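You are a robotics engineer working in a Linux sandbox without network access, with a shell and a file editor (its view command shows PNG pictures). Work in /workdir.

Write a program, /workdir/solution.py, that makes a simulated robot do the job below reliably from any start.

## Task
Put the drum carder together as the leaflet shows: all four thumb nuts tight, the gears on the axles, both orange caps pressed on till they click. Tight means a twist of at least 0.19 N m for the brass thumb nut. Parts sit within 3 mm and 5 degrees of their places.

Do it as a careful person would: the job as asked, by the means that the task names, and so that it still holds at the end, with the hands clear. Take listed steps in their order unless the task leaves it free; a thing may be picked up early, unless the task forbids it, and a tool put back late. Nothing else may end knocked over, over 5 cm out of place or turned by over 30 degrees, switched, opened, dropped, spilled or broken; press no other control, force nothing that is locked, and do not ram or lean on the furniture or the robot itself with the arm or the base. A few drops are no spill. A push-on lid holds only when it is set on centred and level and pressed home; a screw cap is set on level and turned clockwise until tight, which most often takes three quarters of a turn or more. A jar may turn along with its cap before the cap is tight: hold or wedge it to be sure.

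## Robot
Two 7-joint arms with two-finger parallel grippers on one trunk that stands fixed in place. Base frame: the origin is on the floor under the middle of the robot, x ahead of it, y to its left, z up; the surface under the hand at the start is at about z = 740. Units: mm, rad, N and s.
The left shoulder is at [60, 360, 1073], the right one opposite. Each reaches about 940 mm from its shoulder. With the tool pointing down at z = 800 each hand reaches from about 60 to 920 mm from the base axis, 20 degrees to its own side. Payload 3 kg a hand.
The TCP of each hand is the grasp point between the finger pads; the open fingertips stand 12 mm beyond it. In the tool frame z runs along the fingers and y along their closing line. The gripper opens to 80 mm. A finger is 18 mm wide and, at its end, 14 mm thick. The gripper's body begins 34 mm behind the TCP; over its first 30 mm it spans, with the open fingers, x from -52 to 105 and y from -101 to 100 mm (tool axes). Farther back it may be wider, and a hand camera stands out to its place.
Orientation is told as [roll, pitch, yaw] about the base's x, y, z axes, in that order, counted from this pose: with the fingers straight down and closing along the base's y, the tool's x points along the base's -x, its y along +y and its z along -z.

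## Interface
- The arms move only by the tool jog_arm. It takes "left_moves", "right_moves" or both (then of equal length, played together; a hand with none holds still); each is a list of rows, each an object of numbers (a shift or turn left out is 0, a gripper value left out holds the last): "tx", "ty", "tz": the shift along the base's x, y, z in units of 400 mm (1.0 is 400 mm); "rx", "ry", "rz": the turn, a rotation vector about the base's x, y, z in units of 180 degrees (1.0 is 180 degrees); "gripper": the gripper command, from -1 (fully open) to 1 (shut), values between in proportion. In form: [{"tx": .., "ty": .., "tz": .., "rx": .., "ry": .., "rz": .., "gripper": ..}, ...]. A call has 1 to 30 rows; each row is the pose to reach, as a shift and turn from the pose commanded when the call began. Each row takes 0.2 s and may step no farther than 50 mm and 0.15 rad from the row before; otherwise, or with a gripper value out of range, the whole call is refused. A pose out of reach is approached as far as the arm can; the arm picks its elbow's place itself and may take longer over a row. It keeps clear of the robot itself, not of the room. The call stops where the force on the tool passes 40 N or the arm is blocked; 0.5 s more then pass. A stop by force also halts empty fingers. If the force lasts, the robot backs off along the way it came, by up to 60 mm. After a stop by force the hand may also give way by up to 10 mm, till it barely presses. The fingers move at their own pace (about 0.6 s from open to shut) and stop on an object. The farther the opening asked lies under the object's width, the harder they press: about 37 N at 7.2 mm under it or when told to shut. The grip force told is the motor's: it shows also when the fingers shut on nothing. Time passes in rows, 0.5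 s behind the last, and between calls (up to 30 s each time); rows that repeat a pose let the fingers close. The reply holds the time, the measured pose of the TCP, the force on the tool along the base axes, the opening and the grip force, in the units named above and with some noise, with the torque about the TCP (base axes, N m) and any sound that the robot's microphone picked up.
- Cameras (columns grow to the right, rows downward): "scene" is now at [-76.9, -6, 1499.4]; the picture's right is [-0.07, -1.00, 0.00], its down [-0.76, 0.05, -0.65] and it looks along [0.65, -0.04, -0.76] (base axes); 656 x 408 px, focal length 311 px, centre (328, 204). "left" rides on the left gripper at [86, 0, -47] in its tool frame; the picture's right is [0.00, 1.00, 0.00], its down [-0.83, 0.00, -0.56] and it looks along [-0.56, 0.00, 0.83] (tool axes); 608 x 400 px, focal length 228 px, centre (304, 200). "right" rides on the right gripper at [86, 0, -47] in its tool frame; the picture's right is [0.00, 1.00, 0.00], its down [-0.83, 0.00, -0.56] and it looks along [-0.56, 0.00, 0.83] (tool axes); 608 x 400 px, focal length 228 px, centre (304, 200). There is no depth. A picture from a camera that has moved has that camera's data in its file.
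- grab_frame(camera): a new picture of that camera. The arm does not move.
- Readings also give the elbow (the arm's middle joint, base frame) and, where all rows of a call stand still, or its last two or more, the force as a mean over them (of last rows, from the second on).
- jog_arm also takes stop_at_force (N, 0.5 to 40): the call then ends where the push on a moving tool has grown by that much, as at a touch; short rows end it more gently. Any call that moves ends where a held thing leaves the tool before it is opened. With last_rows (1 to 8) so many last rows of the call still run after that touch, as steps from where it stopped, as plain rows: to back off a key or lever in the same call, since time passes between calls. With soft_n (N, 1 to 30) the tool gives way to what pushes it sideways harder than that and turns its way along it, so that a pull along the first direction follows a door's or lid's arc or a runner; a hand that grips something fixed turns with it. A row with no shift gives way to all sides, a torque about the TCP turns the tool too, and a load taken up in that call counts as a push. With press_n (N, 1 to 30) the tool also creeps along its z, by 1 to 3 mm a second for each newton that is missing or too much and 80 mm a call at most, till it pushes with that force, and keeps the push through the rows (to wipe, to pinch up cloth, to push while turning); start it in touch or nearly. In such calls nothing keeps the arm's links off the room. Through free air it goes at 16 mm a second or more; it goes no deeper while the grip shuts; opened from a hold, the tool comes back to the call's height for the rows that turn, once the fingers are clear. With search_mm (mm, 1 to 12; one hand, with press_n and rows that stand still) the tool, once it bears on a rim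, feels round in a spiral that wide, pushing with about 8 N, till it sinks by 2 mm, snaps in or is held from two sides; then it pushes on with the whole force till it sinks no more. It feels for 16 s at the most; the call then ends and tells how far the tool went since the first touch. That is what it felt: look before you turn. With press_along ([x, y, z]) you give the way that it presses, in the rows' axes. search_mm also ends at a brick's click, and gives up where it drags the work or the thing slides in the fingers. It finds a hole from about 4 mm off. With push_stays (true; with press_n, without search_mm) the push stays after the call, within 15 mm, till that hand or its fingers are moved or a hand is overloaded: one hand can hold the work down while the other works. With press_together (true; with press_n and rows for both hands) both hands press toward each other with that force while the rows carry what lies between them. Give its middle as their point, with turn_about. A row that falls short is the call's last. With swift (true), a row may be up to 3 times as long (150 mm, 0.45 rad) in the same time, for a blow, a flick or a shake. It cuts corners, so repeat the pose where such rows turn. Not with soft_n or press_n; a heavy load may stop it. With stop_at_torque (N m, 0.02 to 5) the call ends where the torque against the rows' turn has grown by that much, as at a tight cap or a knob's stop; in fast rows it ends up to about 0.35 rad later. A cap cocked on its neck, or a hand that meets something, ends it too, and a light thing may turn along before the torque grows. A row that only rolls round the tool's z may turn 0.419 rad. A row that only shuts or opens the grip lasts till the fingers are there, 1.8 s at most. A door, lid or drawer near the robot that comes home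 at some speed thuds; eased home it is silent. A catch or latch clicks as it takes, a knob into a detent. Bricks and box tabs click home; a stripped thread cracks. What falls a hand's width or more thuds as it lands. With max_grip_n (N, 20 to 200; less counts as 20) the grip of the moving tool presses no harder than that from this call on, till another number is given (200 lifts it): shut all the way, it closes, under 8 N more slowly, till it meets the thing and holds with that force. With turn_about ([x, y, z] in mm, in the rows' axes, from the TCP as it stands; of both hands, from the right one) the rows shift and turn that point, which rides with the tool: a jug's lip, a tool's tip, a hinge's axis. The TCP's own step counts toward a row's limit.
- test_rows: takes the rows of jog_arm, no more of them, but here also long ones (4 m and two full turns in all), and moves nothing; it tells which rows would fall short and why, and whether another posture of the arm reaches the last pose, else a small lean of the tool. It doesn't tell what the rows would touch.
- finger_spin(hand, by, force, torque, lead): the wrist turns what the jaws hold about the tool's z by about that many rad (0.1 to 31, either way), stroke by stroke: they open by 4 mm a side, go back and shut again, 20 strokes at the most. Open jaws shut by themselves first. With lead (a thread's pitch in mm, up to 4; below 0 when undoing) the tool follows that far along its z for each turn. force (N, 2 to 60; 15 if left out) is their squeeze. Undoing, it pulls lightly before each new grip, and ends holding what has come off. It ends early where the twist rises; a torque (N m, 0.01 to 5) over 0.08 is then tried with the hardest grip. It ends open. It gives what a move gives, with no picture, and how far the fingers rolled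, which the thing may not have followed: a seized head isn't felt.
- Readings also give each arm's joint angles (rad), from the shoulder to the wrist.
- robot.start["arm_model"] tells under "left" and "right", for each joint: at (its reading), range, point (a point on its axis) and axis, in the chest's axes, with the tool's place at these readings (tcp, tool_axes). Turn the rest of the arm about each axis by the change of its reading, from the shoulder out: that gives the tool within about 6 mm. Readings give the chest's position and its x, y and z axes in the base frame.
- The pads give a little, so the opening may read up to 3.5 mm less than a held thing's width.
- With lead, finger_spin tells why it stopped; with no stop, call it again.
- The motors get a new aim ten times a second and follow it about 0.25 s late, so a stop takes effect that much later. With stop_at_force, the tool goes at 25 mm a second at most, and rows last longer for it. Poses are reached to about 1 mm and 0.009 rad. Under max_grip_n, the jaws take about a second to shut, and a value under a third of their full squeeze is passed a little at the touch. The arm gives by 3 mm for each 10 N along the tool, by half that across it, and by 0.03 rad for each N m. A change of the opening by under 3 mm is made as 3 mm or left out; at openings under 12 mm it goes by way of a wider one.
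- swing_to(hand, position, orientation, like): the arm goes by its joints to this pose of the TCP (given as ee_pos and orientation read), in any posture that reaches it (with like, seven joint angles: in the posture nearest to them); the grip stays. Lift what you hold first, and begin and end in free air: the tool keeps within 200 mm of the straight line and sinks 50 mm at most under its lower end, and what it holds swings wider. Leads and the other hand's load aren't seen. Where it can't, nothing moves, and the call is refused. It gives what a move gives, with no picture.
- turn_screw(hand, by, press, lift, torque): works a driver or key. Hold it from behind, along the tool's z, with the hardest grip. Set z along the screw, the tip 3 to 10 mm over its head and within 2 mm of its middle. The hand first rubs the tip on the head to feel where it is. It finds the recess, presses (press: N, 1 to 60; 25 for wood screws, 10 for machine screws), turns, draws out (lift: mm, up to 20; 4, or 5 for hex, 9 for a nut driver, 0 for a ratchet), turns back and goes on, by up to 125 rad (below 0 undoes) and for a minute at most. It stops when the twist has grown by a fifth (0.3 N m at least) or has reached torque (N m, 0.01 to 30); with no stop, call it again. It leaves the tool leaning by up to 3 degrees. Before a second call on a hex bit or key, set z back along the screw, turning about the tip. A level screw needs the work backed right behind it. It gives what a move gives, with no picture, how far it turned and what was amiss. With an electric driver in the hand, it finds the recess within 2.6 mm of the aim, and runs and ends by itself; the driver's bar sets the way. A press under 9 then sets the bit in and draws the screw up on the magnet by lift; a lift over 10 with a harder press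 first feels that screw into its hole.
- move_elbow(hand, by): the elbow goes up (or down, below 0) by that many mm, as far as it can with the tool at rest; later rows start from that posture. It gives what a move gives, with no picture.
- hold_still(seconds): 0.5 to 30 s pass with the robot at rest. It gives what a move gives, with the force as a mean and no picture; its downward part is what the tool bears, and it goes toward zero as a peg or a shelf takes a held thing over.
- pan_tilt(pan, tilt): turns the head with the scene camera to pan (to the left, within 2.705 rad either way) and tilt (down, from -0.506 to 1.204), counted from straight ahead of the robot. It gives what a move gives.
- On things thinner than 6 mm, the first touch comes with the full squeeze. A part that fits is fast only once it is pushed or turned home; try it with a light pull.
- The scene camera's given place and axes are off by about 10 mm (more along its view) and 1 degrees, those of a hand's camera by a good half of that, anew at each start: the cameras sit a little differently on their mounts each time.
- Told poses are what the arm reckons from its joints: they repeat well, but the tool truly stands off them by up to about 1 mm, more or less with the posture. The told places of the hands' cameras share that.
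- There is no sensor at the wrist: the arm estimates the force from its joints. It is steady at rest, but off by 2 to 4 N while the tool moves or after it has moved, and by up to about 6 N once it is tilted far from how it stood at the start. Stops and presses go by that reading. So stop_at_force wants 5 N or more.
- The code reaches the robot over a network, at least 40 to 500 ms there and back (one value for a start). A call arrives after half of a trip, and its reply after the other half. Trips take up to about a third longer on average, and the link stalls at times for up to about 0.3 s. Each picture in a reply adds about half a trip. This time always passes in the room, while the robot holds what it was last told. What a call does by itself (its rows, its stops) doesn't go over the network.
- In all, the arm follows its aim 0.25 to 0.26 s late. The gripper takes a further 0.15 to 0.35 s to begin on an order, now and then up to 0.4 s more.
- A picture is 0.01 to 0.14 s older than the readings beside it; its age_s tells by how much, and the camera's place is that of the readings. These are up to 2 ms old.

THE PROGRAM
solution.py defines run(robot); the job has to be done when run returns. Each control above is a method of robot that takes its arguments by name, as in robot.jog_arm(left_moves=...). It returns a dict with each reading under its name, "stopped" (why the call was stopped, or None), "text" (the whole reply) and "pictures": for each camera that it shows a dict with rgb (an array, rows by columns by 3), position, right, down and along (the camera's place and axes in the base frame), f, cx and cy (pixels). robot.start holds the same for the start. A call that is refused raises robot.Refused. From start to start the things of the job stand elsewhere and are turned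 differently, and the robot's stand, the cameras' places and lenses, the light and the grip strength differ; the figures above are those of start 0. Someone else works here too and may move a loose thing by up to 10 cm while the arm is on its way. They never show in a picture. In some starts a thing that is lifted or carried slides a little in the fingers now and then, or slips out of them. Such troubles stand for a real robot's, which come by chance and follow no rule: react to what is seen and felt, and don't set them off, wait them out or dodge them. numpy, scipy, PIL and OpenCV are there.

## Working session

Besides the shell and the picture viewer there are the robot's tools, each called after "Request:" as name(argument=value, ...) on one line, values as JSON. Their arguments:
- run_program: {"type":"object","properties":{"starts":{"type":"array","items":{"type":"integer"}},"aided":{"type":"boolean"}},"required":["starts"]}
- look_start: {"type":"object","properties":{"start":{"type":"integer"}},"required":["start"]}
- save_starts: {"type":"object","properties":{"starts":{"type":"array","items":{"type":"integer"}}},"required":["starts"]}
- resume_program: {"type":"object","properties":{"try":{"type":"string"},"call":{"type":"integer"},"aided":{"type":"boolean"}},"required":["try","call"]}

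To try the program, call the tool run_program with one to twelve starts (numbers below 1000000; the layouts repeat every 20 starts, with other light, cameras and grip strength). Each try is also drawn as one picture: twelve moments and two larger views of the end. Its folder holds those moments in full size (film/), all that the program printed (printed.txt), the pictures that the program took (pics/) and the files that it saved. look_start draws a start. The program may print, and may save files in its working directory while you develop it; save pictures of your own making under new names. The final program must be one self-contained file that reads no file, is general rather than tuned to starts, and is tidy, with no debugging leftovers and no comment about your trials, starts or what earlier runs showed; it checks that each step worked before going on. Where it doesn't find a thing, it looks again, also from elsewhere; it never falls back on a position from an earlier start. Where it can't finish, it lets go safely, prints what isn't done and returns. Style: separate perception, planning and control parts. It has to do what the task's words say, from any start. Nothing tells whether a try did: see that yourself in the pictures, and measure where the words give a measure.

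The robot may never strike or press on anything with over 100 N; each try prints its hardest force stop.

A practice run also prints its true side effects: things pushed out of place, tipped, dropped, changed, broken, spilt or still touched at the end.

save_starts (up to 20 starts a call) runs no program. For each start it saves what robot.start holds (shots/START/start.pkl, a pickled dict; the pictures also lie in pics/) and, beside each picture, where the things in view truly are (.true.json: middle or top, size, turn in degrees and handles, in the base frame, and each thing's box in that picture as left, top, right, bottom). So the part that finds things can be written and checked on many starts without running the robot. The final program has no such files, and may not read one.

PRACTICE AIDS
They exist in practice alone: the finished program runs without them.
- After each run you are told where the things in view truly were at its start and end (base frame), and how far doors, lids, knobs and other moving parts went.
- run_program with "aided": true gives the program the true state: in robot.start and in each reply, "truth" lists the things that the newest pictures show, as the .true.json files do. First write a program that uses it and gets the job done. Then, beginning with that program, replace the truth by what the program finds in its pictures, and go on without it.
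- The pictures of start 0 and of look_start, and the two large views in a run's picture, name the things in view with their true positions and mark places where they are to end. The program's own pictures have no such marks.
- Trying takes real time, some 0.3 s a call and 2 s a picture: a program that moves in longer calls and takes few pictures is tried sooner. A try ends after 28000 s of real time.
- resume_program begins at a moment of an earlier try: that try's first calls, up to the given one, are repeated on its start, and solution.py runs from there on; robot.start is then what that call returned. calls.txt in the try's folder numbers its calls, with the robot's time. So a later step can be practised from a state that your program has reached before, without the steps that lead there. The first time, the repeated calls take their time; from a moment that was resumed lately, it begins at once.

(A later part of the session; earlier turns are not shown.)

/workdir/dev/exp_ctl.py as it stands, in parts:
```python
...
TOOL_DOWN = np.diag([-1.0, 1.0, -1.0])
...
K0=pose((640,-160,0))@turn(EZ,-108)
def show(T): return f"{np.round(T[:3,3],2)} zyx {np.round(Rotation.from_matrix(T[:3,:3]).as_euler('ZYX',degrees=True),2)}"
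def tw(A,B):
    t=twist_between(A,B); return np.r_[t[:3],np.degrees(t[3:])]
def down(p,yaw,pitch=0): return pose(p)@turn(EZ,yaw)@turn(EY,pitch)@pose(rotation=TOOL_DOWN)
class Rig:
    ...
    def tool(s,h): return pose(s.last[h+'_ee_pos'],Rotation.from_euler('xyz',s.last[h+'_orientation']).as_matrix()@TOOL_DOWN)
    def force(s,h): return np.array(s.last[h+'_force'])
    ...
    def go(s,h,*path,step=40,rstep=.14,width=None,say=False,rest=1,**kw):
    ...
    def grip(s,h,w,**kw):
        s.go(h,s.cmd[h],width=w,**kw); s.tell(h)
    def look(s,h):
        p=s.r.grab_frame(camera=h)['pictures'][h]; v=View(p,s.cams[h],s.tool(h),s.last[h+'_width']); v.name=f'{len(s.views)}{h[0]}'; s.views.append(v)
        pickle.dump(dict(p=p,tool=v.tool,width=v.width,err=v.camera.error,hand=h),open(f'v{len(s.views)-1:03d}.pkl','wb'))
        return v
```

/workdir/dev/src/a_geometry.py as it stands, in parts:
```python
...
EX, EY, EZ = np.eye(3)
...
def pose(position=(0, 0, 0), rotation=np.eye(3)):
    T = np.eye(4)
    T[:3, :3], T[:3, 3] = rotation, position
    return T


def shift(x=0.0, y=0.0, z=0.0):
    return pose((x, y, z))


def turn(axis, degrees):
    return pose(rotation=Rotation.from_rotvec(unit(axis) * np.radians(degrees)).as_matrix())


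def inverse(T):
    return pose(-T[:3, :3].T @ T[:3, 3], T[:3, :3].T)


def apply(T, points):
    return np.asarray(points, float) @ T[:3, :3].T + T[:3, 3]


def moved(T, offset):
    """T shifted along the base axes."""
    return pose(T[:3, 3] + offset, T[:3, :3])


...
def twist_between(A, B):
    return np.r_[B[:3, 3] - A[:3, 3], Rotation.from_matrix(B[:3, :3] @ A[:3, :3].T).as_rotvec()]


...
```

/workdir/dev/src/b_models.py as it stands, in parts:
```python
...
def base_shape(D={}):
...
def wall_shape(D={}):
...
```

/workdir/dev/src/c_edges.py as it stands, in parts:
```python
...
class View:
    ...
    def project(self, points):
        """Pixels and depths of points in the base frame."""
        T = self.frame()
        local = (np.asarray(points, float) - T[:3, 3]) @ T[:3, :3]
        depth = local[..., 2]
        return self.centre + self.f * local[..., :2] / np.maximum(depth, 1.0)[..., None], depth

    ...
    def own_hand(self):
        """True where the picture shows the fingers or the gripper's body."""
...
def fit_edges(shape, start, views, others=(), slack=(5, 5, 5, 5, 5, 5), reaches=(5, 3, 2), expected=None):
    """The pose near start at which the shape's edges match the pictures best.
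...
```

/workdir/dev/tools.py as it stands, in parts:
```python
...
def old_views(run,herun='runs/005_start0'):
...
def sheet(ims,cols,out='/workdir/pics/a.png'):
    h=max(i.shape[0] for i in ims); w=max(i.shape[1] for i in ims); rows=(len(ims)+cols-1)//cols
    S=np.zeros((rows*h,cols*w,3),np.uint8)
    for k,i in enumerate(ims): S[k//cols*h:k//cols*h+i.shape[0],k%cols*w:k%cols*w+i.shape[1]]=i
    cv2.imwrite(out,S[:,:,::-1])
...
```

```bash
cd /workdir; cat dev/tools.py dev/exp_ctl.py dev/mk.sh dev/cal0.py; cat solution.py | tail -60
```

```text
import glob,json,pickle,os,sys
SRC=sorted(glob.glob('/workdir/dev/src/*.py'))
exec(compile(''.join(open(f).read() for f in SRC),'all','exec'),globals())
np.set_printoptions(precision=2,suppress=True,linewidth=170)
CAM0=pose((86,0,-47),nearest_rotation(np.array([[0,1,0],[-.8271,0,-.562],[-.562,0,.8271]]).T))
def old_views(run,herun='runs/005_start0'):
    he=pickle.load(open(herun+'/he.pkl','rb')); cams={}
    for c in ('left','right'): cams[c]=Camera(); cams[c].error=he[c,6]
    V={}
    for f in sorted(glob.glob(run+'/pics/*.png')):
        n,c=os.path.basename(f)[:-4].split('_')
        if c=='scene' or n=='000': continue
        d=json.load(open(f[:-4]+'.json')); d['rgb']=cv2.imread(f)[:,:,::-1].copy()
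        v=View(d,cams[c]); v.tool=v.told@inverse(CAM0); v.name=f'{n}{c[0]}'; V[int(n)]=v
    return V
def overlay(v,items,sc=3,pad=14,others=(),crop=True,size=None,flip=True):
    pts=[]
    for shape,T in items:
        rows=shape.edges(apply(inverse(T),v.eye)); P=apply(T,rows[:,:3]); k=v.shows(P+0.6*rows[:,6:9]@T[:3,:3].T,list(others)+[i for i in items if i[1] is not T]); pts.append(v.project(P[k])[0])
    a=np.vstack(pts) if pts else np.zeros((0,2))
    lo,hi=(np.maximum(a.min(0)-pad,0).astype(int),np.minimum(a.max(0)+pad,v.size).astype(int)) if crop and len(a) else (np.zeros(2,int),v.size)
    im=v.rgb[lo[1]:hi[1],lo[0]:hi[0]]
    if size: sc=min(size[0]/im.shape[1],size[1]/im.shape[0])
    im=cv2.resize(im,None,fx=sc,fy=sc,interpolation=cv2.INTER_CUBIC); im=(255*(im/255.)**0.8).astype(np.uint8)
    for k,p in enumerate(pts):
        for q in (p-lo+.5)*sc-.5: cv2.circle(im,tuple(np.round(q*8).astype(int)),int(8*min(1.2,0.4*sc)),[(0,255,255),(255,0,255),(255,255,0),(0,255,0)][k%4],-1,cv2.LINE_AA,3)
    if flip: im=im[::-1,::-1].copy()
    cv2.putText(im,str(getattr(v,'name','')),(3,12),0,.45,(255,255,0),1)
    return im
def sheet(ims,cols,out='/workdir/pics/a.png'):
    h=max(i.shape[0] for i in ims); w=max(i.shape[1] for i in ims); rows=(len(ims)+cols-1)//cols
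    S=np.zeros((rows*h,cols*w,3),np.uint8)
    for k,i in enumerate(ims): S[k//cols*h:k//cols*h+i.shape[0],k%cols*w:k%cols*w+i.shape[1]]=i
    cv2.imwrite(out,S[:,:,::-1])
def show(T):
    return f"{np.round(T[:3,3],2)} zyx {np.round(Rotation.from_matrix(T[:3,:3]).as_euler('ZYX',degrees=True),2)}"
def fit_dims(make,D,items,others=()):
    """items: list of (T, views). Gauss-Newton over poses and dimensions."""
    D=dict(D); keys=list(D); Ts=[T for T,_ in items]
    for it,reach in enumerate((4,3,2,2,2,2)):
        sh=make(D); J=[];r=[];w=[]
        for n,(_,views) in enumerate(items):
            T=Ts[n]=fit_edges(sh,Ts[n],views,others,reaches=(reach,)).pose
            for v in views:
                s=EdgeSearch(v,sh,T,others,reach)
                if not len(s.local): continue
                away,wt,ch=s.misfit(T,max(.7,reach*.35)); eye=apply(inverse(T),v.eye); Jd=np.zeros((len(away),len(keys)))
                from scipy.spatial import cKDTree
                for k,key in enumerate(keys):
                    e=make({**D,key:D[key]+0.01}).edges(eye)[:,:3]; d,i=cKDTree(e).query(s.local); dl=np.where((d<0.03)[:,None],e[i]-s.local,0)/0.01
                    Jd[:,k]=((dl@T[:3,:3].T)*ch[:,:3]).sum(1)
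                Jp=np.zeros((len(away),6*len(items))); Jp[:,6*n:6*n+6]=ch
                J.append(np.hstack([Jd,Jp])); r.append(away); w.append(wt)
        J=np.vstack(J);r=np.concatenate(r);w=np.concatenate(w)
        H=(J*w[:,None]).T@J+np.diag(np.r_[np.ones(len(keys))*.5,np.tile([.01,.01,.01,100,100,100],len(items))]); x=np.linalg.solve(H,(J*w[:,None]).T@r)
        for k,key in enumerate(keys): D[key]+=x[k]
        Ts=[twisted(T,x[len(keys)+6*n:][:6]) for n,T in enumerate(Ts)]
    sd=np.sqrt(np.diag(np.linalg.inv(H)))
    print('  '.join(f'{k}={D[k]:.2f}({sd[i]:.2f})' for i,k in enumerate(keys)),'score %.2f'%(w.mean()/.8))
    return D,Ts
K0=pose((640,-160,0))@turn(EZ,-108)
def exp_views(run):
    V=[]
    for f in sorted(glob.glob(run+'/v*.pkl')):
        d=pickle.load(open(f,'rb')); c=Camera(); c.error=d['err']; v=View(d['p'],c,d['tool'],d['width']); v.name=f"{len(V)}{d['hand'][0]}"; V.append(v)
    return V

import pickle, os, time
np.set_printoptions(precision=2,suppress=True,linewidth=170)
TOOL_DOWN = np.diag([-1.0, 1.0, -1.0])
CAM0=pose((86,0,-47),nearest_rotation(np.array([[0,1,0],[-.8271,0,-.562],[-.562,0,.8271]]).T))
K0=pose((640,-160,0))@turn(EZ,-108)
def show(T): return f"{np.round(T[:3,3],2)} zyx {np.round(Rotation.from_matrix(T[:3,:3]).as_euler('ZYX',degrees=True),2)}"
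def tw(A,B):
    t=twist_between(A,B); return np.r_[t[:3],np.degrees(t[3:])]
def down(p,yaw,pitch=0): return pose(p)@turn(EZ,yaw)@turn(EY,pitch)@pose(rotation=TOOL_DOWN)
class Rig:
    def __init__(s,robot):
        s.r=robot; s.last=robot.start; s.cmd={h:s.tool(h) for h in ('left','right')}; s.cams={h:Camera() for h in s.cmd}; s.views=[]
        s.cams['right'].error=np.array([1.7184,1.1249,5.3036,-.0033,.0100,.0001]); s.cams['left'].error=np.array([2.1546,.2045,-6.7932,-.0102,-.0026,.0041])
    def tool(s,h): return pose(s.last[h+'_ee_pos'],Rotation.from_euler('xyz',s.last[h+'_orientation']).as_matrix()@TOOL_DOWN)
    def force(s,h): return np.array(s.last[h+'_force'])
    def rows(s,h,path,step,rstep):
        out=[];cur=s.cmd[h]
        for T in path:
            t=twist_between(cur,T); n=int(max(1,np.ceil(np.linalg.norm(t[:3])/step),np.ceil(np.linalg.norm(t[3:])/rstep)))
            out+=[twisted(cur,t*(i+1)/n) for i in range(n)]; cur=T
        return out
    def go(s,h,*path,step=40,rstep=.14,width=None,say=False,rest=1,**kw):
        P=s.rows(h,path,step,rstep); P+=[P[-1]]*rest
        for i in range(0,len(P),30):
            rows=[]
            for T in P[i:i+30]:
                t=twist_between(s.cmd[h],T); row=dict(zip(('tx','ty','tz','rx','ry','rz'),map(float,np.r_[t[:3]/400,t[3:]/np.pi])))
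                if width is not None: row['gripper']=1-width/40
                rows.append(row)
            s.last=s.r.jog_arm(**{h+'_moves':rows},**kw); s.cmd[h]=T
            if s.last['stopped'] or 'press_n' in kw or 'soft_n' in kw or gap(T,s.tool(h))[0]>8: s.cmd[h]=s.tool(h)
            if s.last['stopped']: break
        if say or s.last['stopped']: s.tell(h,path[-1])
        return s.last['stopped']
    def tell(s,h,T=None):
        r=s.last; print(f"t={r['time']} {h} err",tw(T,s.tool(h)) if T is not None else show(s.tool(h)),'F',r[h+'_force'],'M',r[h+'_torque'],'w',r[h+'_width'],r[h+'_grasp_force'],r['stopped'] or '',{k:v for k,v in r.items() if not any(x in k for x in ('_ee_pos','orientation','_force','_torque','_width','joint','elbow','chest','head','text','time','pictures','stopped','truth','mean force'))})
    def settle(s,h,T,n=3,say=True):
        for _ in range(n):
            e=twist_between(s.tool(h),T)
            if say: print('   settle',tw(T,s.tool(h)))
            if np.linalg.norm(e[:3])<.2 and np.linalg.norm(e[3:])<.002: break
            s.go(h,twisted(s.cmd[h],e))
        if say: print('   settled',tw(T,s.tool(h)))
    def grip(s,h,w,**kw):
        s.go(h,s.cmd[h],width=w,**kw); s.tell(h)
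    def look(s,h):
        p=s.r.grab_frame(camera=h)['pictures'][h]; v=View(p,s.cams[h],s.tool(h),s.last[h+'_width']); v.name=f'{len(s.views)}{h[0]}'; s.views.append(v)
        pickle.dump(dict(p=p,tool=v.tool,width=v.width,err=v.camera.error,hand=h),open(f'v{len(s.views)-1:03d}.pkl','wb'))
        return v
cat /workdir/dev/src/[a-c]_*.py /workdir/dev/exp_ctl.py - > /workdir/solution.py
import sys; sys.path.insert(0,'dev')
from off import *
run=sys.argv[1]
V=[load(f) for f in sorted(glob.glob(run+'/pics/*.png')) if 'scene' not in f]
sift=cv2.SIFT_create(contrastThreshold=0.02,enable_precise_upscale=True)
for v in V:
    g=cv2.cvtColor(v['rgb'],cv2.COLOR_RGB2GRAY)
    m=np.full(g.shape,255,np.uint8); m[270:,:230]=0; m[270:,380:]=0
    k,v['d']=sift.detectAndCompute(g,m); v['k']=np.array([q.pt for q in k])+0.5
bf=cv2.BFMatcher()
res={}
for cam in ('right','left'):
    W=[v for v in V if v['cam']==cam]
    M=[]
    for i in range(len(W)):
        for j in range(i):
            a,b=W[i],W[j]
            if np.linalg.norm(a['p']-b['p'])<30: continue
            mm=[m for m,n in bf.knnMatch(a['d'],b['d'],k=2) if m.distance<0.7*n.distance]
            if len(mm)<5: continue
            M.append((a,b,a['k'][[m.queryIdx for m in mm]],b['k'][[m.trainIdx for m in mm]]))
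    def r(he,M):
        out=[]
        for a,b,ka,kb in M:
            pa,da=ray(a,he,ka); pb,db=ray(b,he,kb); t=pb-pa; t/=np.linalg.norm(t)
            na=np.cross(t,da); nb=np.cross(t,db)
            e=(na*db).sum(1)/np.sqrt((na**2).sum(1)+(nb**2).sum(1))*a['f']
            out.append(e)
        return out
    for n in (6,8):
        he=np.zeros(n)
        for th in (8,3,1.5):
            e=r(he,M); M2=[(a,b,ka[abs(x)<th],kb[abs(x)<th]) for (a,b,ka,kb),x in zip(M,e)]
            s=least_squares(lambda h:np.concatenate(r(h,M2)),he,loss='soft_l1',f_scale=0.3,x_scale=[1,1,1,.005,.005,.005,.005,.005][:n]); he=s.x
        e=np.concatenate(r(he,M2)); cov=np.linalg.inv(s.jac.T@s.jac)*0.3**2
        print(cam,n,len(e),np.round(he,4),'med',np.median(abs(e)),np.round(np.sqrt(np.diag(cov)),4))
        res[cam,n]=he
pickle.dump(res,open(run+'/he.pkl','wb'))
    def rows(s,h,path,step,rstep):
        out=[];cur=s.cmd[h]
        for T in path:
            t=twist_between(cur,T); n=int(max(1,np.ceil(np.linalg.norm(t[:3])/step),np.ceil(np.linalg.norm(t[3:])/rstep)))
            out+=[twisted(cur,t*(i+1)/n) for i in range(n)]; cur=T
        return out
    def go(s,h,*path,step=40,rstep=.14,width=None,say=False,rest=1,**kw):
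        P=s.rows(h,path,step,rstep); P+=[P[-1]]*rest
        for i in range(0,len(P),30):
            rows=[]
            for T in P[i:i+30]:
                t=twist_between(s.cmd[h],T); row=dict(zip(('tx','ty','tz','rx','ry','rz'),map(float,np.r_[t[:3]/400,t[3:]/np.pi])))
                if width is not None: row['gripper']=1-width/40
                rows.append(row)
            s.last=s.r.jog_arm(**{h+'_moves':rows},**kw); s.cmd[h]=T
            if s.last['stopped'] or 'press_n' in kw or 'soft_n' in kw or gap(T,s.tool(h))[0]>8: s.cmd[h]=s.tool(h)
            if s.last['stopped']: break
        if say or s.last['stopped']: s.tell(h,path[-1])
        return s.last['stopped']
    def tell(s,h,T=None):
        r=s.last; print(f"t={r['time']} {h} err",tw(T,s.tool(h)) if T is not None else show(s.tool(h)),'F',r[h+'_force'],'M',r[h+'_torque'],'w',r[h+'_width'],r[h+'_grasp_force'],r['stopped'] or '',{k:v for k,v in r.items() if not any(x in k for x in ('_ee_pos','orientation','_force','_torque','_width','joint','elbow','chest','head','text','time','pictures','stopped','truth','mean force'))})
    def settle(s,h,T,n=3,say=True):
        for _ in range(n):
            e=twist_between(s.tool(h),T)
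            if say: print('   settle',tw(T,s.tool(h)))
            if np.linalg.norm(e[:3])<.2 and np.linalg.norm(e[3:])<.002: break
            s.go(h,twisted(s.cmd[h],e))
        if say: print('   settled',tw(T,s.tool(h)))
    def grip(s,h,w,**kw):
        s.go(h,s.cmd[h],width=w,**kw); s.tell(h)
    def look(s,h):
        p=s.r.grab_frame(camera=h)['pictures'][h]; v=View(p,s.cams[h],s.tool(h),s.last[h+'_width']); v.name=f'{len(s.views)}{h[0]}'; s.views.append(v)
        pickle.dump(dict(p=p,tool=v.tool,width=v.width,err=v.camera.error,hand=h),open(f'v{len(s.views)-1:03d}.pkl','wb'))
        return v
def run(robot):
    g=Rig(robot); h='left'
    g.go('right',down((450,-400,1050),0))
    T=down((613,-100,960),-108)
    def rep(tag,T):
        print(tag,tw(T,g.tool(h)),np.array(g.last[h+'_force']),g.last['time'])
    g.go(h,T); rep('arrive',T)
    for i in range(5):
        g.last=robot.hold_still(seconds=0.5); rep('hold',T)
    for i in range(4):
        g.go(h,T); rep('same',T)
    for i in range(8):
        T=moved(T,[0.25,0,0]); g.go(h,T); rep('x+.25',T)
    for i in range(6):
        T=moved(T,[0,0,-2]); g.go(h,T,rest=0); rep('z-2',T)
    for k in range(4):
        g.go(h,moved(T,[0,0,15])); rep('up',moved(T,[0,0,15])); g.go(h,T,step=3,rest=0); rep('down',T)
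    for k in range(3):
        g.go(h,moved(T,[0,0,15])); g.go(h,T,step=1,rest=0); rep('slow down',T)
    for k in range(3):
        g.go(h,moved(T,[0,0,15])); g.go(h,T,step=3,rest=6); rep('down rest',T)
    rng=np.random.default_rng(0)
    for k in range(8):
        g.go(h,twisted(T,rng.normal(size=6)*[10,10,10,.05,.05,.05]),T,rest=0); rep('rand',T)
    for k in range(5):
        g.go(h,*[twisted(T,a*np.array([2,2,2,.01,.01,.01])) for a in (1,-.8,.6,-.4,.25,-.12,0)],rest=0); rep('wiggle',T)
```

View /workdir/start0/pics/000_scene.png

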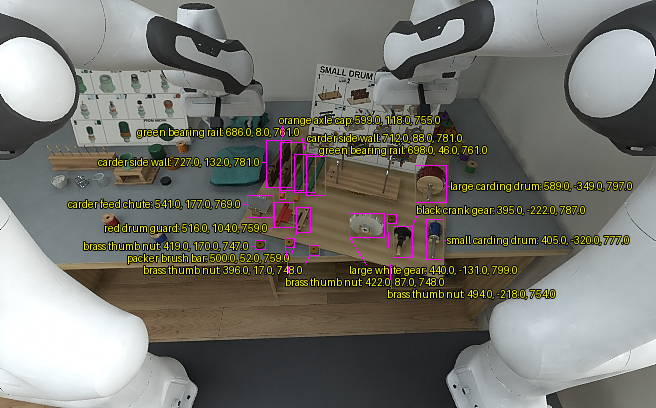

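```bash
cd /workdir; head -60 truths.txt; ls runs/005_start0 runs/005_start0/pics runs/004_start16/pics; cat dev/base.py | head -60; cat runs/007_start0/printed.txt | head -60
```

```text
== 0 [645.3, 235.0, 997.5] [630.6, -243.8, 1032.1] [-0.068, 0.862] [0.0, 0.1, 1073.1] [311, 228, 228]
    black crank gear [395.0, -222.0, 787.0] [44.0, 68.0, 66.0] -108.0 90 
    brass thumb nut [396.0, 17.0, 748.0] [26.0, 26.0, 14.0] -128.0 11 
    brass thumb nut [419.0, 170.0, 747.0] [26.0, 26.0, 14.0] 180.0 0 
    brass thumb nut [422.0, 87.0, 748.0] [26.0, 26.0, 14.0] -174.0 13 
    brass thumb nut [494.0, -218.0, 754.0] [26.0, 26.0, 14.0] -161.0 0 
    carder feed chute [541.0, 177.0, 769.0] [58.0, 50.0, 44.0] -108.0 0 
    carder side wall [712.0, 88.0, 781.0] [176.0, 14.0, 62.0] -18.0 0 
    carder side wall [727.0, 132.0, 781.0] [176.0, 14.0, 62.0] -18.0 0 
    green bearing rail [686.0, 8.0, 761.0] [176.0, 14.0, 14.0] -18.0 0 
    green bearing rail [698.0, 46.0, 761.0] [176.0, 14.0, 14.0] -18.0 0 
    large carding drum [589.0, -349.0, 797.0] [93.0, 93.0, 133.0] -108.0 90 
    large white gear [440.0, -131.0, 799.0] [90.0, 90.0, 36.0] -108.0 90 
    orange axle cap [599.0, 118.0, 755.0] [18.0, 18.0, 17.0] -108.0 90 
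    packer brush bar [500.0, 52.0, 759.0] [21.0, 88.0, 10.0] -108.0 0 
    red drum guard [516.0, 104.0, 759.0] [35.0, 88.0, 10.0] -108.0 0 
    small carding drum [405.0, -320.0, 777.0] [41.0, 41.0, 133.0] -108.0 90 
== 1 [431.0, 295.9, 1054.5] [666.4, -182.0, 1064.4] [-0.033, 0.852] [-0.0, -0.1, 1072.8] [282, 228, 228]
    black crank gear [395.0, -122.0, 787.0] [44.0, 68.0, 66.0] -108.0 90 
    brass thumb nut [409.0, 244.0, 747.0] [26.0, 26.0, 14.0] 87.0 0 
    brass thumb nut [417.0, 87.0, 754.0] [26.0, 26.0, 14.0] 40.0 0 
    brass thumb nut [495.0, -44.0, 754.0] [26.0, 26.0, 14.0] 19.0 0 
    brass thumb nut [500.0, 3.0, 754.0] [26.0, 26.0, 14.0] -57.0 0 
    carder feed chute [541.0, 277.0, 769.0] [58.0, 50.0, 44.0] -108.0 0 
    carder side wall [712.0, 188.0, 781.0] [176.0, 14.0, 62.0] -18.0 0 
    carder side wall [727.0, 232.0, 781.0] [176.0, 14.0, 62.0] -18.0 0 
    green bearing rail [686.0, 107.0, 761.0] [176.0, 14.0, 14.0] -18.0 0 
    green bearing rail [698.0, 145.0, 761.0] [176.0, 14.0, 14.0] -18.0 0 
    large carding drum [589.0, -249.0, 797.0] [93.0, 93.0, 133.0] -108.0 90 
    large white gear [440.0, -31.0, 799.0] [90.0, 90.0, 36.0] -108.0 90 
    orange axle cap [599.0, 218.0, 755.0] [18.0, 18.0, 17.0] -108.0 90 
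    packer brush bar [500.0, 152.0, 759.0] [21.0, 88.0, 10.0] -108.0 0 
    red drum guard [517.0, 204.0, 759.0] [35.0, 88.0, 10.0] -108.0 0 
    small carding drum [405.0, -220.0, 777.0] [41.0, 41.0, 133.0] -108.0 90 
== 2 [516.1, 182.2, 1069.8] [498.6, -169.1, 991.2] [-0.187, 0.915] [0.1, -0.0, 1072.9] [320, 228, 228]
    black crank gear [345.0, -172.0, 787.0] [44.0, 68.0, 66.0] -108.0 90 
    brass thumb nut [354.0, 82.0, 748.0] [26.0, 26.0, 14.0] 178.0 13 
    brass thumb nut [384.0, 11.0, 754.0] [26.0, 26.0, 14.0] -108.0 0 
    brass thumb nut [443.0, 1.0, 754.0] [26.0, 26.0, 14.0] -120.0 0 
    brass thumb nut [469.0, 234.0, 754.0] [26.0, 26.0, 14.0] -139.0 0 
    carder feed chute [368.0, 192.0, 762.0] [58.0, 50.0, 44.0] 59.0 0 
    carder side wall [662.0, 138.0, 781.0] [176.0, 14.0, 62.0] -18.0 0 
    carder side wall [677.0, 182.0, 781.0] [176.0, 14.0, 62.0] -18.0 0 
    green bearing rail [636.0, 58.0, 761.0] [176.0, 14.0, 14.0] -18.0 0 
    green bearing rail [648.0, 96.0, 761.0] [176.0, 14.0, 14.0] -18.0 0 
    large carding drum [539.0, -299.0, 797.0] [93.0, 93.0, 133.0] -108.0 90 
    large white gear [390.0, -81.0, 799.0] [90.0, 90.0, 36.0] -108.0 90 
    orange axle cap [549.0, 168.0, 755.0] [18.0, 18.0, 17.0] -108.0 90 
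    packer brush bar [450.0, 102.0, 759.0] [21.0, 88.0, 10.0] -108.0 0 
    red drum guard [466.0, 154.0, 759.0] [35.0, 88.0, 10.0] -108.0 0 
    small carding drum [355.0, -270.0, 777.0] [41.0, 41.0, 133.0] -108.0 90 
== 3 [484.5, 379.7, 1016.6] [568.5, -39.2, 1039.0] [0.115, 0.869] [-0.1, 0.0, 1073.2] [281, 228, 228]
    black crank gear [395.0, -22.0, 787.0] [44.0, 68.0, 66.0] -108.0 90 
    brass thumb nut [441.0, 310.0, 754.0] [26.0, 26.0, 14.0] -179.0 0 
    brass thumb nut [445.0, 192.0, 754.0] [26.0, 26.0, 14.0] -70.0 0 
    brass thumb nut [470.0, -19.0, 754.0] [26.0, 26.0, 14.0] 81.0 0 
    brass thumb nut [487.0, 143.0, 754.0] [26.0, 26.0, 14.0] -108.0 0 
    carder feed chute [541.0, 377.0, 769.0] [58.0, 50.0, 44.0] -108.0 0 
    carder side wall [712.0, 288.0, 781.0] [176.0, 14.0, 62.0] -18.0 0 
    carder side wall [727.0, 332.0, 781.0] [176.0, 14.0, 62.0] -18.0 0 
runs/004_start16/pics:
000_left.json
000_left.png
000_right.json
000_right.png
000_scene.json
000_scene.png
003_right.json
003_right.png
006_right.json
006_right.png
008_right.json
008_right.png
010_right.json
010_right.png
012_right.json
012_right.png
015_right.json
015_right.png
017_right.json
017_right.png
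019_right.json
019_right.png
021_right.json
021_right.png
024_right.json
024_right.png

runs/005_start0:
calls.txt
film
film.png
he.pkl
pics
printed.txt
solution.py

runs/005_start0/pics:
000_left.json
000_left.png
000_right.json
000_right.png
000_scene.json
000_scene.png
003_right.json
003_right.png
006_right.json
006_right.png
008_right.json
008_right.png
011_right.json
011_right.png
013_right.json
013_right.png
016_right.json
016_right.png
018_right.json
018_right.png
021_right.json
021_right.png
023_right.json
023_right.png
026_right.json
026_right.png
028_right.json
028_right.png
031_right.json
031_right.png
033_right.json
033_right.png
036_right.json
036_right.png
038_right.json
038_right.png
041_right.json
041_right.png
043_right.json
043_right.png
046_right.json
046_right.png
048_right.json
048_right.png
051_right.json
051_right.png
055_left.json
055_left.png
057_left.json
057_left.png
060_left.json
060_left.png
062_left.json
062_left.png
065_left.json
065_left.png
067_left.json
067_left.png
070_left.json
070_left.png
072_left.json
072_left.png
075_left.json
075_left.png
077_left.json
077_left.png
079_left.json
079_left.png
082_left.json
082_left.png
085_left.json
085_left.png
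087_left.json
087_left.png
089_left.json
089_left.png
092_left.json
092_left.png
094_left.json
094_left.png
096_left.json
096_left.png
099_left.json
099_left.png
101_left.json
101_left.png
104_left.json
104_left.png
106_left.json
106_left.png
108_left.json
108_left.png
111_left.json
111_left.png
import numpy as np, time
from scipy.spatial.transform import Rotation as Rot
R0=np.diag([-1.,1.,-1.])
def tool_R(rpy): return Rot.from_euler('xyz',rpy).as_matrix()@R0
def rpy_of(R): return Rot.from_matrix(R@R0.T).as_euler('xyz')
def Rz(d): return Rot.from_euler('z',d,degrees=True).as_matrix()
def Ry(d): return Rot.from_euler('y',d,degrees=True).as_matrix()
def Rx(d): return Rot.from_euler('x',d,degrees=True).as_matrix()
class B:
    def __init__(s,robot): s.r=robot; s.last=robot.start
    def pose(s,h): return np.array(s.last[h+'_ee_pos'],float), tool_R(s.last[h+'_orientation'])
    def move(s,h,p,R,grip=None,step=45,**kw):
        for _ in range(3):
            p0,Ra=s.pose(h); d=np.array(p,float)-p0; rv=Rot.from_matrix(R@Ra.T).as_rotvec()
            n=int(max(1,np.ceil(np.linalg.norm(d)/step),np.ceil(np.linalg.norm(rv)/0.14)))
            rows=[]
            for i in range(1,min(n,28)+1):
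                t=i/n; row=dict(zip(('tx','ty','tz'),map(float,d*t/400))); row.update(zip(('rx','ry','rz'),map(float,rv*t/np.pi)))
                if grip is not None: row['gripper']=grip
                rows.append(row)
            rows.append(rows[-1])
            t0=time.time()
            s.last=s.r.jog_arm(**{h+'_moves':rows},**kw)
            print('move',h,np.round(p),'->',s.last[h+'_ee_pos'],s.last['stopped'],list(s.last.get('pictures',{})),round(time.time()-t0,1))
            if n<=28: break
        return s.last
def look_pose(cam,target,yaw_hint=None,flip=False):
    a=np.array(target,float)-np.array(cam,float); a/=np.linalg.norm(a)
    r=np.cross([0,0,1.],a) if yaw_hint is None else Rz(yaw_hint)@np.array([0,1.,0])
    r-=a*(r@a); r/=np.linalg.norm(r)
    d=np.cross(a,r)
    C=np.array([[0,1,0],[-.8271,0,-.562],[-.562,0,.8271]]).T
    R=np.stack([r,d,a],1)@C.T
    return np.array(cam,float)-R@np.array([86,0,-47.]),R
/workdir/runs/007_start0 True
t=4.0 left err [-0.83 -0.37 -0.6   0.11 -0.04 -0.02] F [0.2, 0.4, 0.0] M [-0.05, -0.06, 0.08] w 30.4 0.2  {}
mount [ 85.73  -0.44 -47.9 ] zyx [ 89.94  -0.16 -34.31]
t=5.9 left err [ 0.17  0.03  0.2  -0.02 -0.05  0.09] F [0.0, 0.2, 0.0] M [-0.01, -0.03, -0.02] w 30.4 0.0  {}
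   settle [ 0.17  0.03  0.2  -0.02 -0.05  0.09]
   settle [ 0.07  0.03  0.3  -0.02 -0.05  0.09]
   settle [ 0.07  0.13 -1.   -0.02 -0.05  0.09]
   settled [-0.73  0.03  0.3  -0.07  0.14 -0.31]
mount [ 85.76  -0.61 -48.03] zyx [ 90.02   0.01 -34.22]
wall [ 0.69  0.03 -0.85  0.29 -0.29 -0.07] 0.8769406614092221 [0.13 0.4  0.18 0.73 0.24 0.06]
t=11.4 left err [-0.1   0.41  0.15  0.2  -0.06 -0.24] F [0.9, 0.7, -0.6] M [0.0, 0.06, -0.01] w 30.4 0.1  {}
   settle [-0.1   0.41  0.15  0.2  -0.06 -0.24]
   settle [-0.2  -0.19  0.05 -0.27 -0.02  0.27]
   settle [-0.2  -0.49  0.15  0.2  -0.06 -0.24]
   settled [ 0.5   0.61 -0.05 -0.27 -0.02  0.27]
t=16.4 left err [713.   87.8 804. ] zyx [162.01   0.29 179.89] F [0.9, -0.1, -1.3] M [0.01, 0.03, -0.07] w 13.9 36.8  {}
t=18.0 left err [-0.3  -0.29 -0.05  0.14 -0.04 -0.24] F [-0.1, 0.2, -1.7] M [-0.01, -0.06, 0.03] w 13.9 36.8  {}
t=19.7 left err [-0.5  -0.09 -0.05  0.02 -0.06 -0.01] F [0.9, -0.6, -2.0] M [0.09, 0.09, 0.07] w 13.9 36.9  {}
inhand [-0.47  0.87 -0.97 -3.13 -0.88  0.04] 0.69464201787388 [0.16 0.5  0.19 0.95 0.3  0.08]
t=23.4 left err [ 1.47 19.89 -0.24 -0.04 -0.32  7.79] F [1.4, -0.1, -1.1] M [-0.01, 0.06, 0.03] w 13.9 36.7  {'left hand out of reach, approached as far as the arm can': 'row 12 (row 12: the arm is stretched; short by 21.0 mm and 0.122 rad)'}
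   settle [ 1.47 19.89 -0.24 -0.04 -0.32  7.79]
   settle [ 0.37 19.19 -0.54  0.01 -0.33  6.76]
   settle [-0.43 18.19 -0.64  0.06 -0.35  6.25]
   settled [-1.03 17.09 -0.54  0.01 -0.33  5.79]
inhand [-0.99  1.85 -0.68 -3.61 -1.22 -0.16] 0.7380991231229737 [0.69 0.14 0.19 0.27 1.3  0.07]
base [-1.03 -1.74 -0.98 -0.27 -0.06  0.06] 0.8492686013488563 [0.12 0.1  0.3  0.09 0.1  0.07]
t=27.7 left err [-0.66 16.55  9.79 -0.15 -0.53  5.14] F [0.9, 0.4, -1.0] M [0.01, 0.06, 0.04] w 13.9 36.8  {'left hand out of reach, approached as far as the arm can': 'row 1 (row 1: the arm is stretched; short by 19.0 mm and 0.087 rad)'}
   settle [-0.66 16.55  9.79 -0.15 -0.53  5.14]
   settle [-1.06 15.85  9.39 -0.13 -0.66  4.51]
   settle [-1.06 15.75  9.49 -0.24 -0.62  4.62]
   settled [-1.76 14.55  7.99 -0.18 -0.58  4.11]
t=33.3 left err [ 0.4   0.2   9.4  -0.35  0.03 -0.17] F [1.2, 0.7, 0.0] M [-0.01, 0.06, 0.15] w 13.9 37.5 stopped in row 8 (left hand): the force on the tool changed by as much as was asked; the commanded pose now lies on the row's line, as far along as the tool got {}
height 103.47318487268475
time: 33.3
left_ee_pos: [674.7, -140.6, 923.9]
left_orientation: [-0.049, 0.011, -1.822]
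left_force: [1.2, 0.7, 0.0]
left_torque: [-0.01, 0.06, 0.15]
left_width: 13.9
left_grasp_force: 37.5
left_joint angles: [0.571, 1.173, 0.318, 0.597, -0.281, 1.445, -1.073]
left_elbow: [316.9, 163.9, 1123.0]
right_ee_pos: [449.8, -399.9, 1049.5]
right_orientation: [0.0, 0.0, 0.002]
right_force: [-0.5, 0.1, 0.5]
right_torque: [-0.03, -0.09, -0.05]
right_width: 80.0
right_grasp_force: 0.0
right_joint angles: [-0.023, -0.456, -0.077, 2.592, -0.04, 1.005, -0.072]
right_elbow: [-4.9, -364.9, 1393.1]
left joints allow a turn about the tool's z of: [2.618, -3.142]
chest position: [0.0, 0.1, 1073.1]
chest axes: [[1.0, 0.0, 0.0], [0.0, 1.0, 0.0], [0.0, 0.0, 1.0]]
head pan, tilt: [-0.068, 0.862]
stopped in row 8 (left hand): the force on the tool changed by as much as was asked; the commanded pose now lies on the row's line, as far along as the tool got
```

```bash
cd /workdir; python3 -c "
import sys; sys.path.insert(0,'dev')
from tools import *
V=old_views('runs/005_start0'); print(list(V))
ims=[]
for n in (3,11,21,31,41,51,55,65,75):
    im=V[n].rgb[::-1,::-1].copy(); cv2.putText(im,str(n),(3,14),0,.5,(255,255,0),1); ims.append(im)
sheet(ims,3)
"; cat runs/005_start0/solution.py | tail -30
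```

```text
[3, 6, 8, 11, 13, 16, 18, 21, 23, 26, 28, 31, 33, 36, 38, 41, 43, 46, 48, 51, 55, 57, 60, 62, 65, 67, 70, 72, 75, 77, 79, 82, 85, 87, 89, 92, 94, 96, 99, 101, 104, 106, 108, 111]
            print('move',h,np.round(p),'->',s.last[h+'_ee_pos'],s.last['stopped'],list(s.last.get('pictures',{})),round(time.time()-t0,1))
            if n<=28: break
        return s.last
def look_pose(cam,target,yaw_hint=None,flip=False):
    a=np.array(target,float)-np.array(cam,float); a/=np.linalg.norm(a)
    r=np.cross([0,0,1.],a) if yaw_hint is None else Rz(yaw_hint)@np.array([0,1.,0])
    r-=a*(r@a); r/=np.linalg.norm(r)
    d=np.cross(a,r)
    C=np.array([[0,1,0],[-.8271,0,-.562],[-.562,0,.8271]]).T
    R=np.stack([r,d,a],1)@C.T
    return np.array(cam,float)-R@np.array([86,0,-47.]),R
def run(robot):
    b=B(robot)
    b.move('left',[450,500,1050],R0)
    def shot(h,t,dist,az,el,yaw=None):
        t=np.array(t,float)
        a=Rz(az)@np.array([np.cos(np.radians(el)),0,-np.sin(np.radians(el))])
        p,R=look_pose(t-a*dist,t,yaw_hint=az)
        b.move(h,p,R); robot.grab_frame(camera=h)
    for t in [(630,-160,760),(589,-349,800),(405,-320,777),(395,-222,787),(440,-131,799)]:
        shot('right',t,220,-18,80)
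        shot('right',t,190,-18,45)
        shot('right',t,190,42,50)
        shot('right',t,190,-78,50)
    b.move('right',[450,-450,1050],R0)
    for t in [(630,-100,760),(700,60,780),(590,90,755),(508,78,759),(541,177,769),(420,87,748)]:
        shot('left',t,200,-18,80)
        shot('left',t,180,-18,45)
        shot('left',t,180,32,50)
        shot('left',t,180,-88,50)
```

View /workdir/pics/a.png

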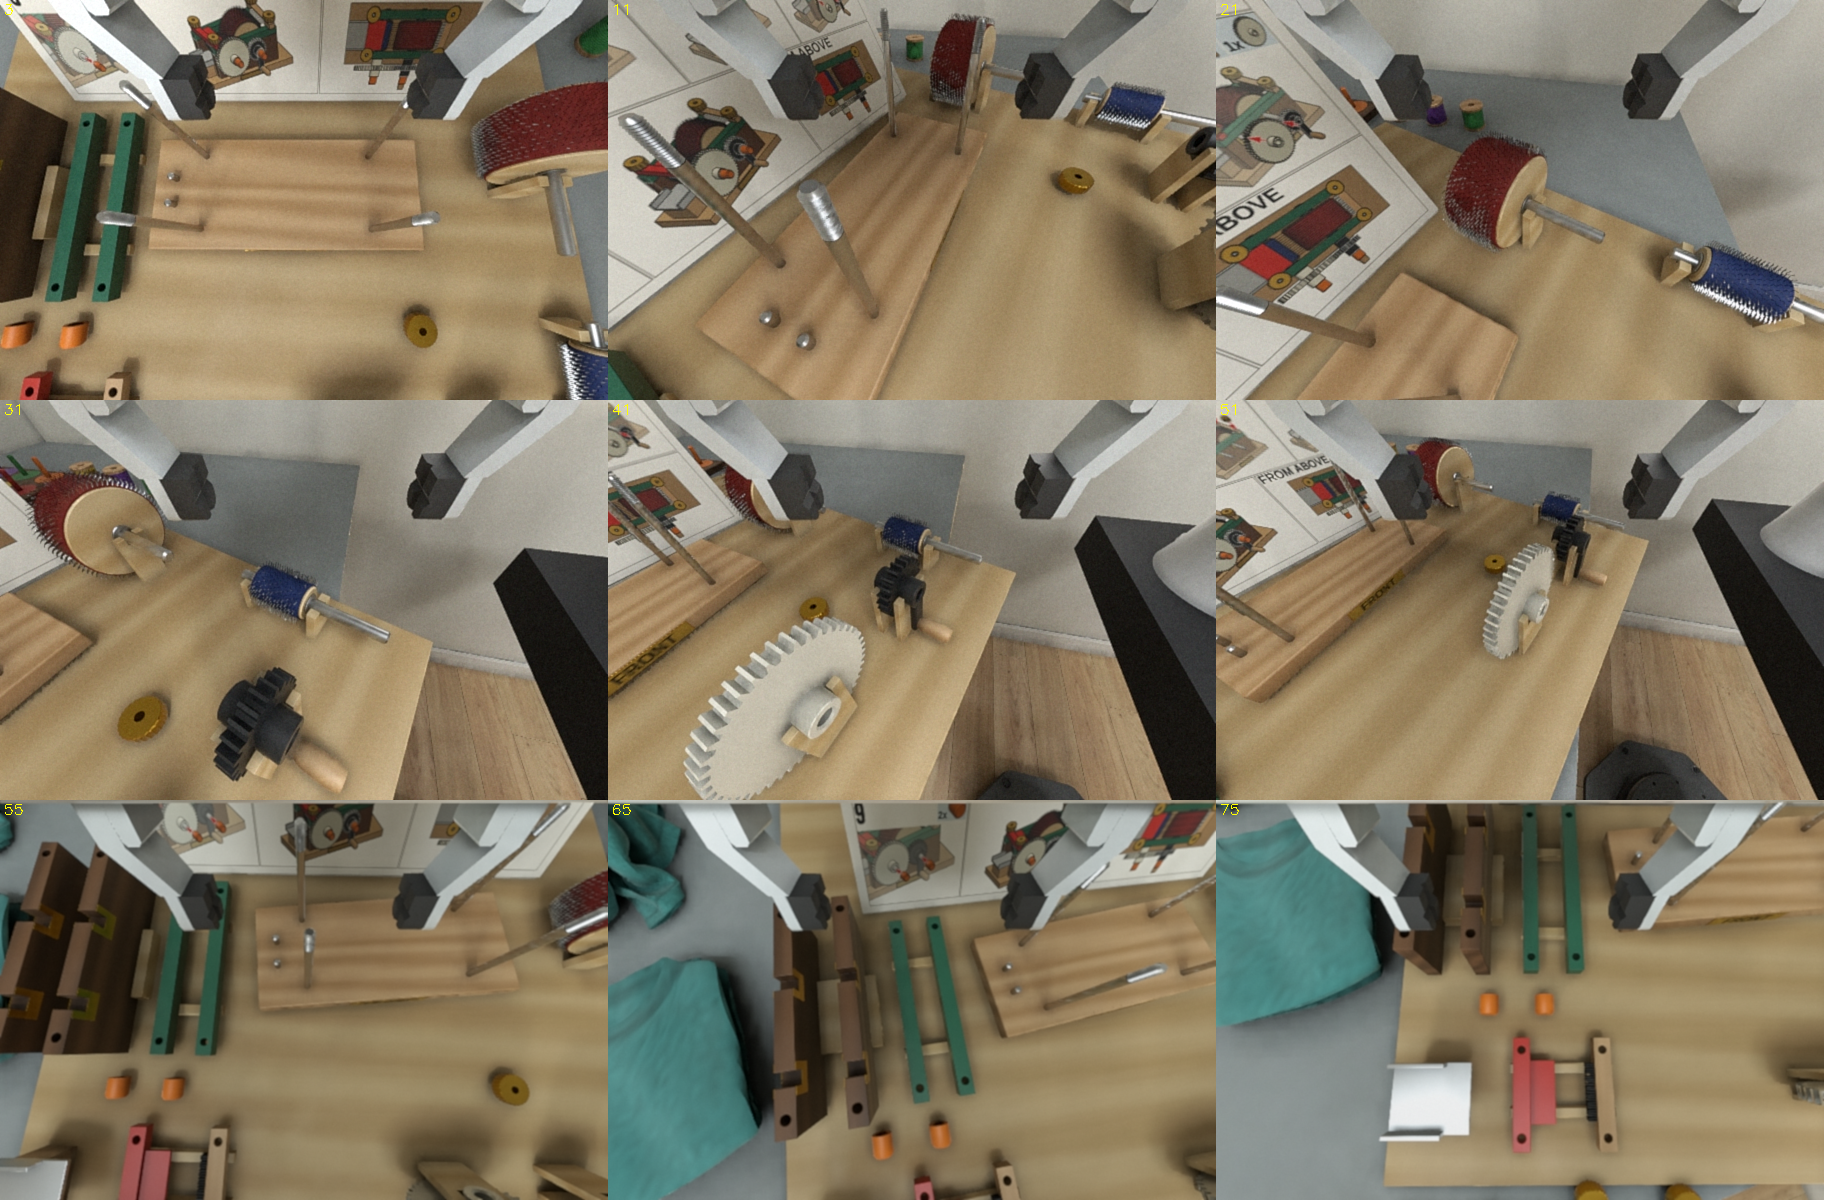

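```bash
cd /workdir; cat >> dev/exp_ctl.py <<'EOF'
def save(g,**k):
    pickle.dump(dict(cmd=g.cmd,**k),open('/workdir/dev/state_%.1f.pkl'%g.last['time'],'wb')); print('saved at',g.last['time'])
def load(g):
    d=pickle.load(open('/workdir/dev/state_%.1f.pkl'%g.last['time'],'rb')); g.cmd=d['cmd']; return d
def kk(u,v,z,yaw=0): return K0@shift(u,v,z)@turn(EZ,yaw)
FLAT=(5,5,1.5,.1,.1,3)
def survey(g,h,shape,T,poses,others=(),slack=FLAT):
    V=[]
    for P in poses: g.go(h,P); V.append(g.look(h))
    f=fit_edges(shape,T,V,others,slack=slack); print('fit',tw(T,f.pose),round(f.score,2),f.spread); return f.pose
def descend(g,h,T,frm=6,to=1.5,axis=EZ):
    """arrive at T+to along axis with small lateral error"""
    for z in np.linspace(frm,to,3):
        W=moved(T,axis*z); e=twist_between(g.tool(h),g.cmd[h]); 
        g.go(h,moved(W,e[:3]*0.0),step=3,rest=0)
    print('   at',tw(W,g.tool(h)))
EOF
sh dev/mk.sh <<'EOF'
def run(robot):
    g=Rig(robot); h='left'
    g.go('right',down((450,-450,1050),0))
    wall=wall_shape(); base=base_shape()
    B=kk(-16.9,-0.2,767)
    W=kk(-303.4,-8,781,90)
    g.go(h,down((690,145,900),-18),width=32)
    W=survey(g,h,wall,W,[down((740,170,890),-18),down((715,95,890),-18),down((727,132,850),-18)])
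    G=W@shift(0,0,24)@pose(rotation=TOOL_DOWN)
    g.go(h,moved(G,[0,0,20]),G,step=10); g.grip(h,0)
    H=inverse(g.tool(h))@W; print('H',show(H))
    g.go(h,moved(G,[0,0,40]),step=10); g.go(h,moved(G,[0,0,170]))
    v=g.look(h); f=fit_edges(wall,g.tool(h)@H,[v],slack=(3,3,3,3,3,3)); print('inhand',tw(H,inverse(g.tool(h))@f.pose),f.score)
    S=lambda B,z,dx=0,dy=0: B@shift(dx,-34+dy,31+z)@inverse(H)
    V=[]
    for P in (S(B,135,20,-50),S(B,125,-30,10),S(B,112)):
        g.go(h,P); V.append(g.look(h))
    # the held wall hides things in each view at a different place
    for v in V: v.cache['hand']=v.own_hand.copy(); px,_=v.project(apply(v.tool@H,wall.points)); m=np.zeros(v.rgb.shape[:2],np.uint8); cv2.fillConvexPoly(m,cv2.convexHull(np.round(px).astype(np.int32)),1); v.cache['hand']|=cv2.dilate(m,np.ones((7,7),np.uint8))>0
    f=fit_edges(base,B,V,slack=FLAT); print('base',tw(B,f.pose),f.score,f.spread); B=f.pose
    save(g,B=B,H=H)
    for dx,dy in ((0,0),(.7,0),(-.7,0),(0,.7),(0,-.7),(1.5,0),(0,1.5),(-1.5,0),(0,-1.5),(2.3,0),(0,0)):
        g.go(h,S(B,112,dx,dy),step=8)
        descend(g,h,S(B,102,dx,dy))
        st=g.go(h,S(B,85,dx,dy),step=2,stop_at_force=6)
        print(dx,dy,'->',show(inverse(B)@g.tool(h)@H@shift(0,0,-31)),g.force(h),bool(st))
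        g.go(h,moved(g.cmd[h],[0,0,112-(inverse(B)@g.cmd[h]@H)[2,3]+31]),step=6)
    v=g.look(h); f=fit_edges(wall,g.tool(h)@H,[v],slack=(3,3,3,3,3,3)); print('inhand',tw(H,inverse(g.tool(h))@f.pose),f.score)
    f=fit_edges(base,B,[v],[(wall,g.tool(h)@H)],slack=FLAT); print('base',tw(B,f.pose),f.score,f.spread)
EOF
```

```text
(no output)
```

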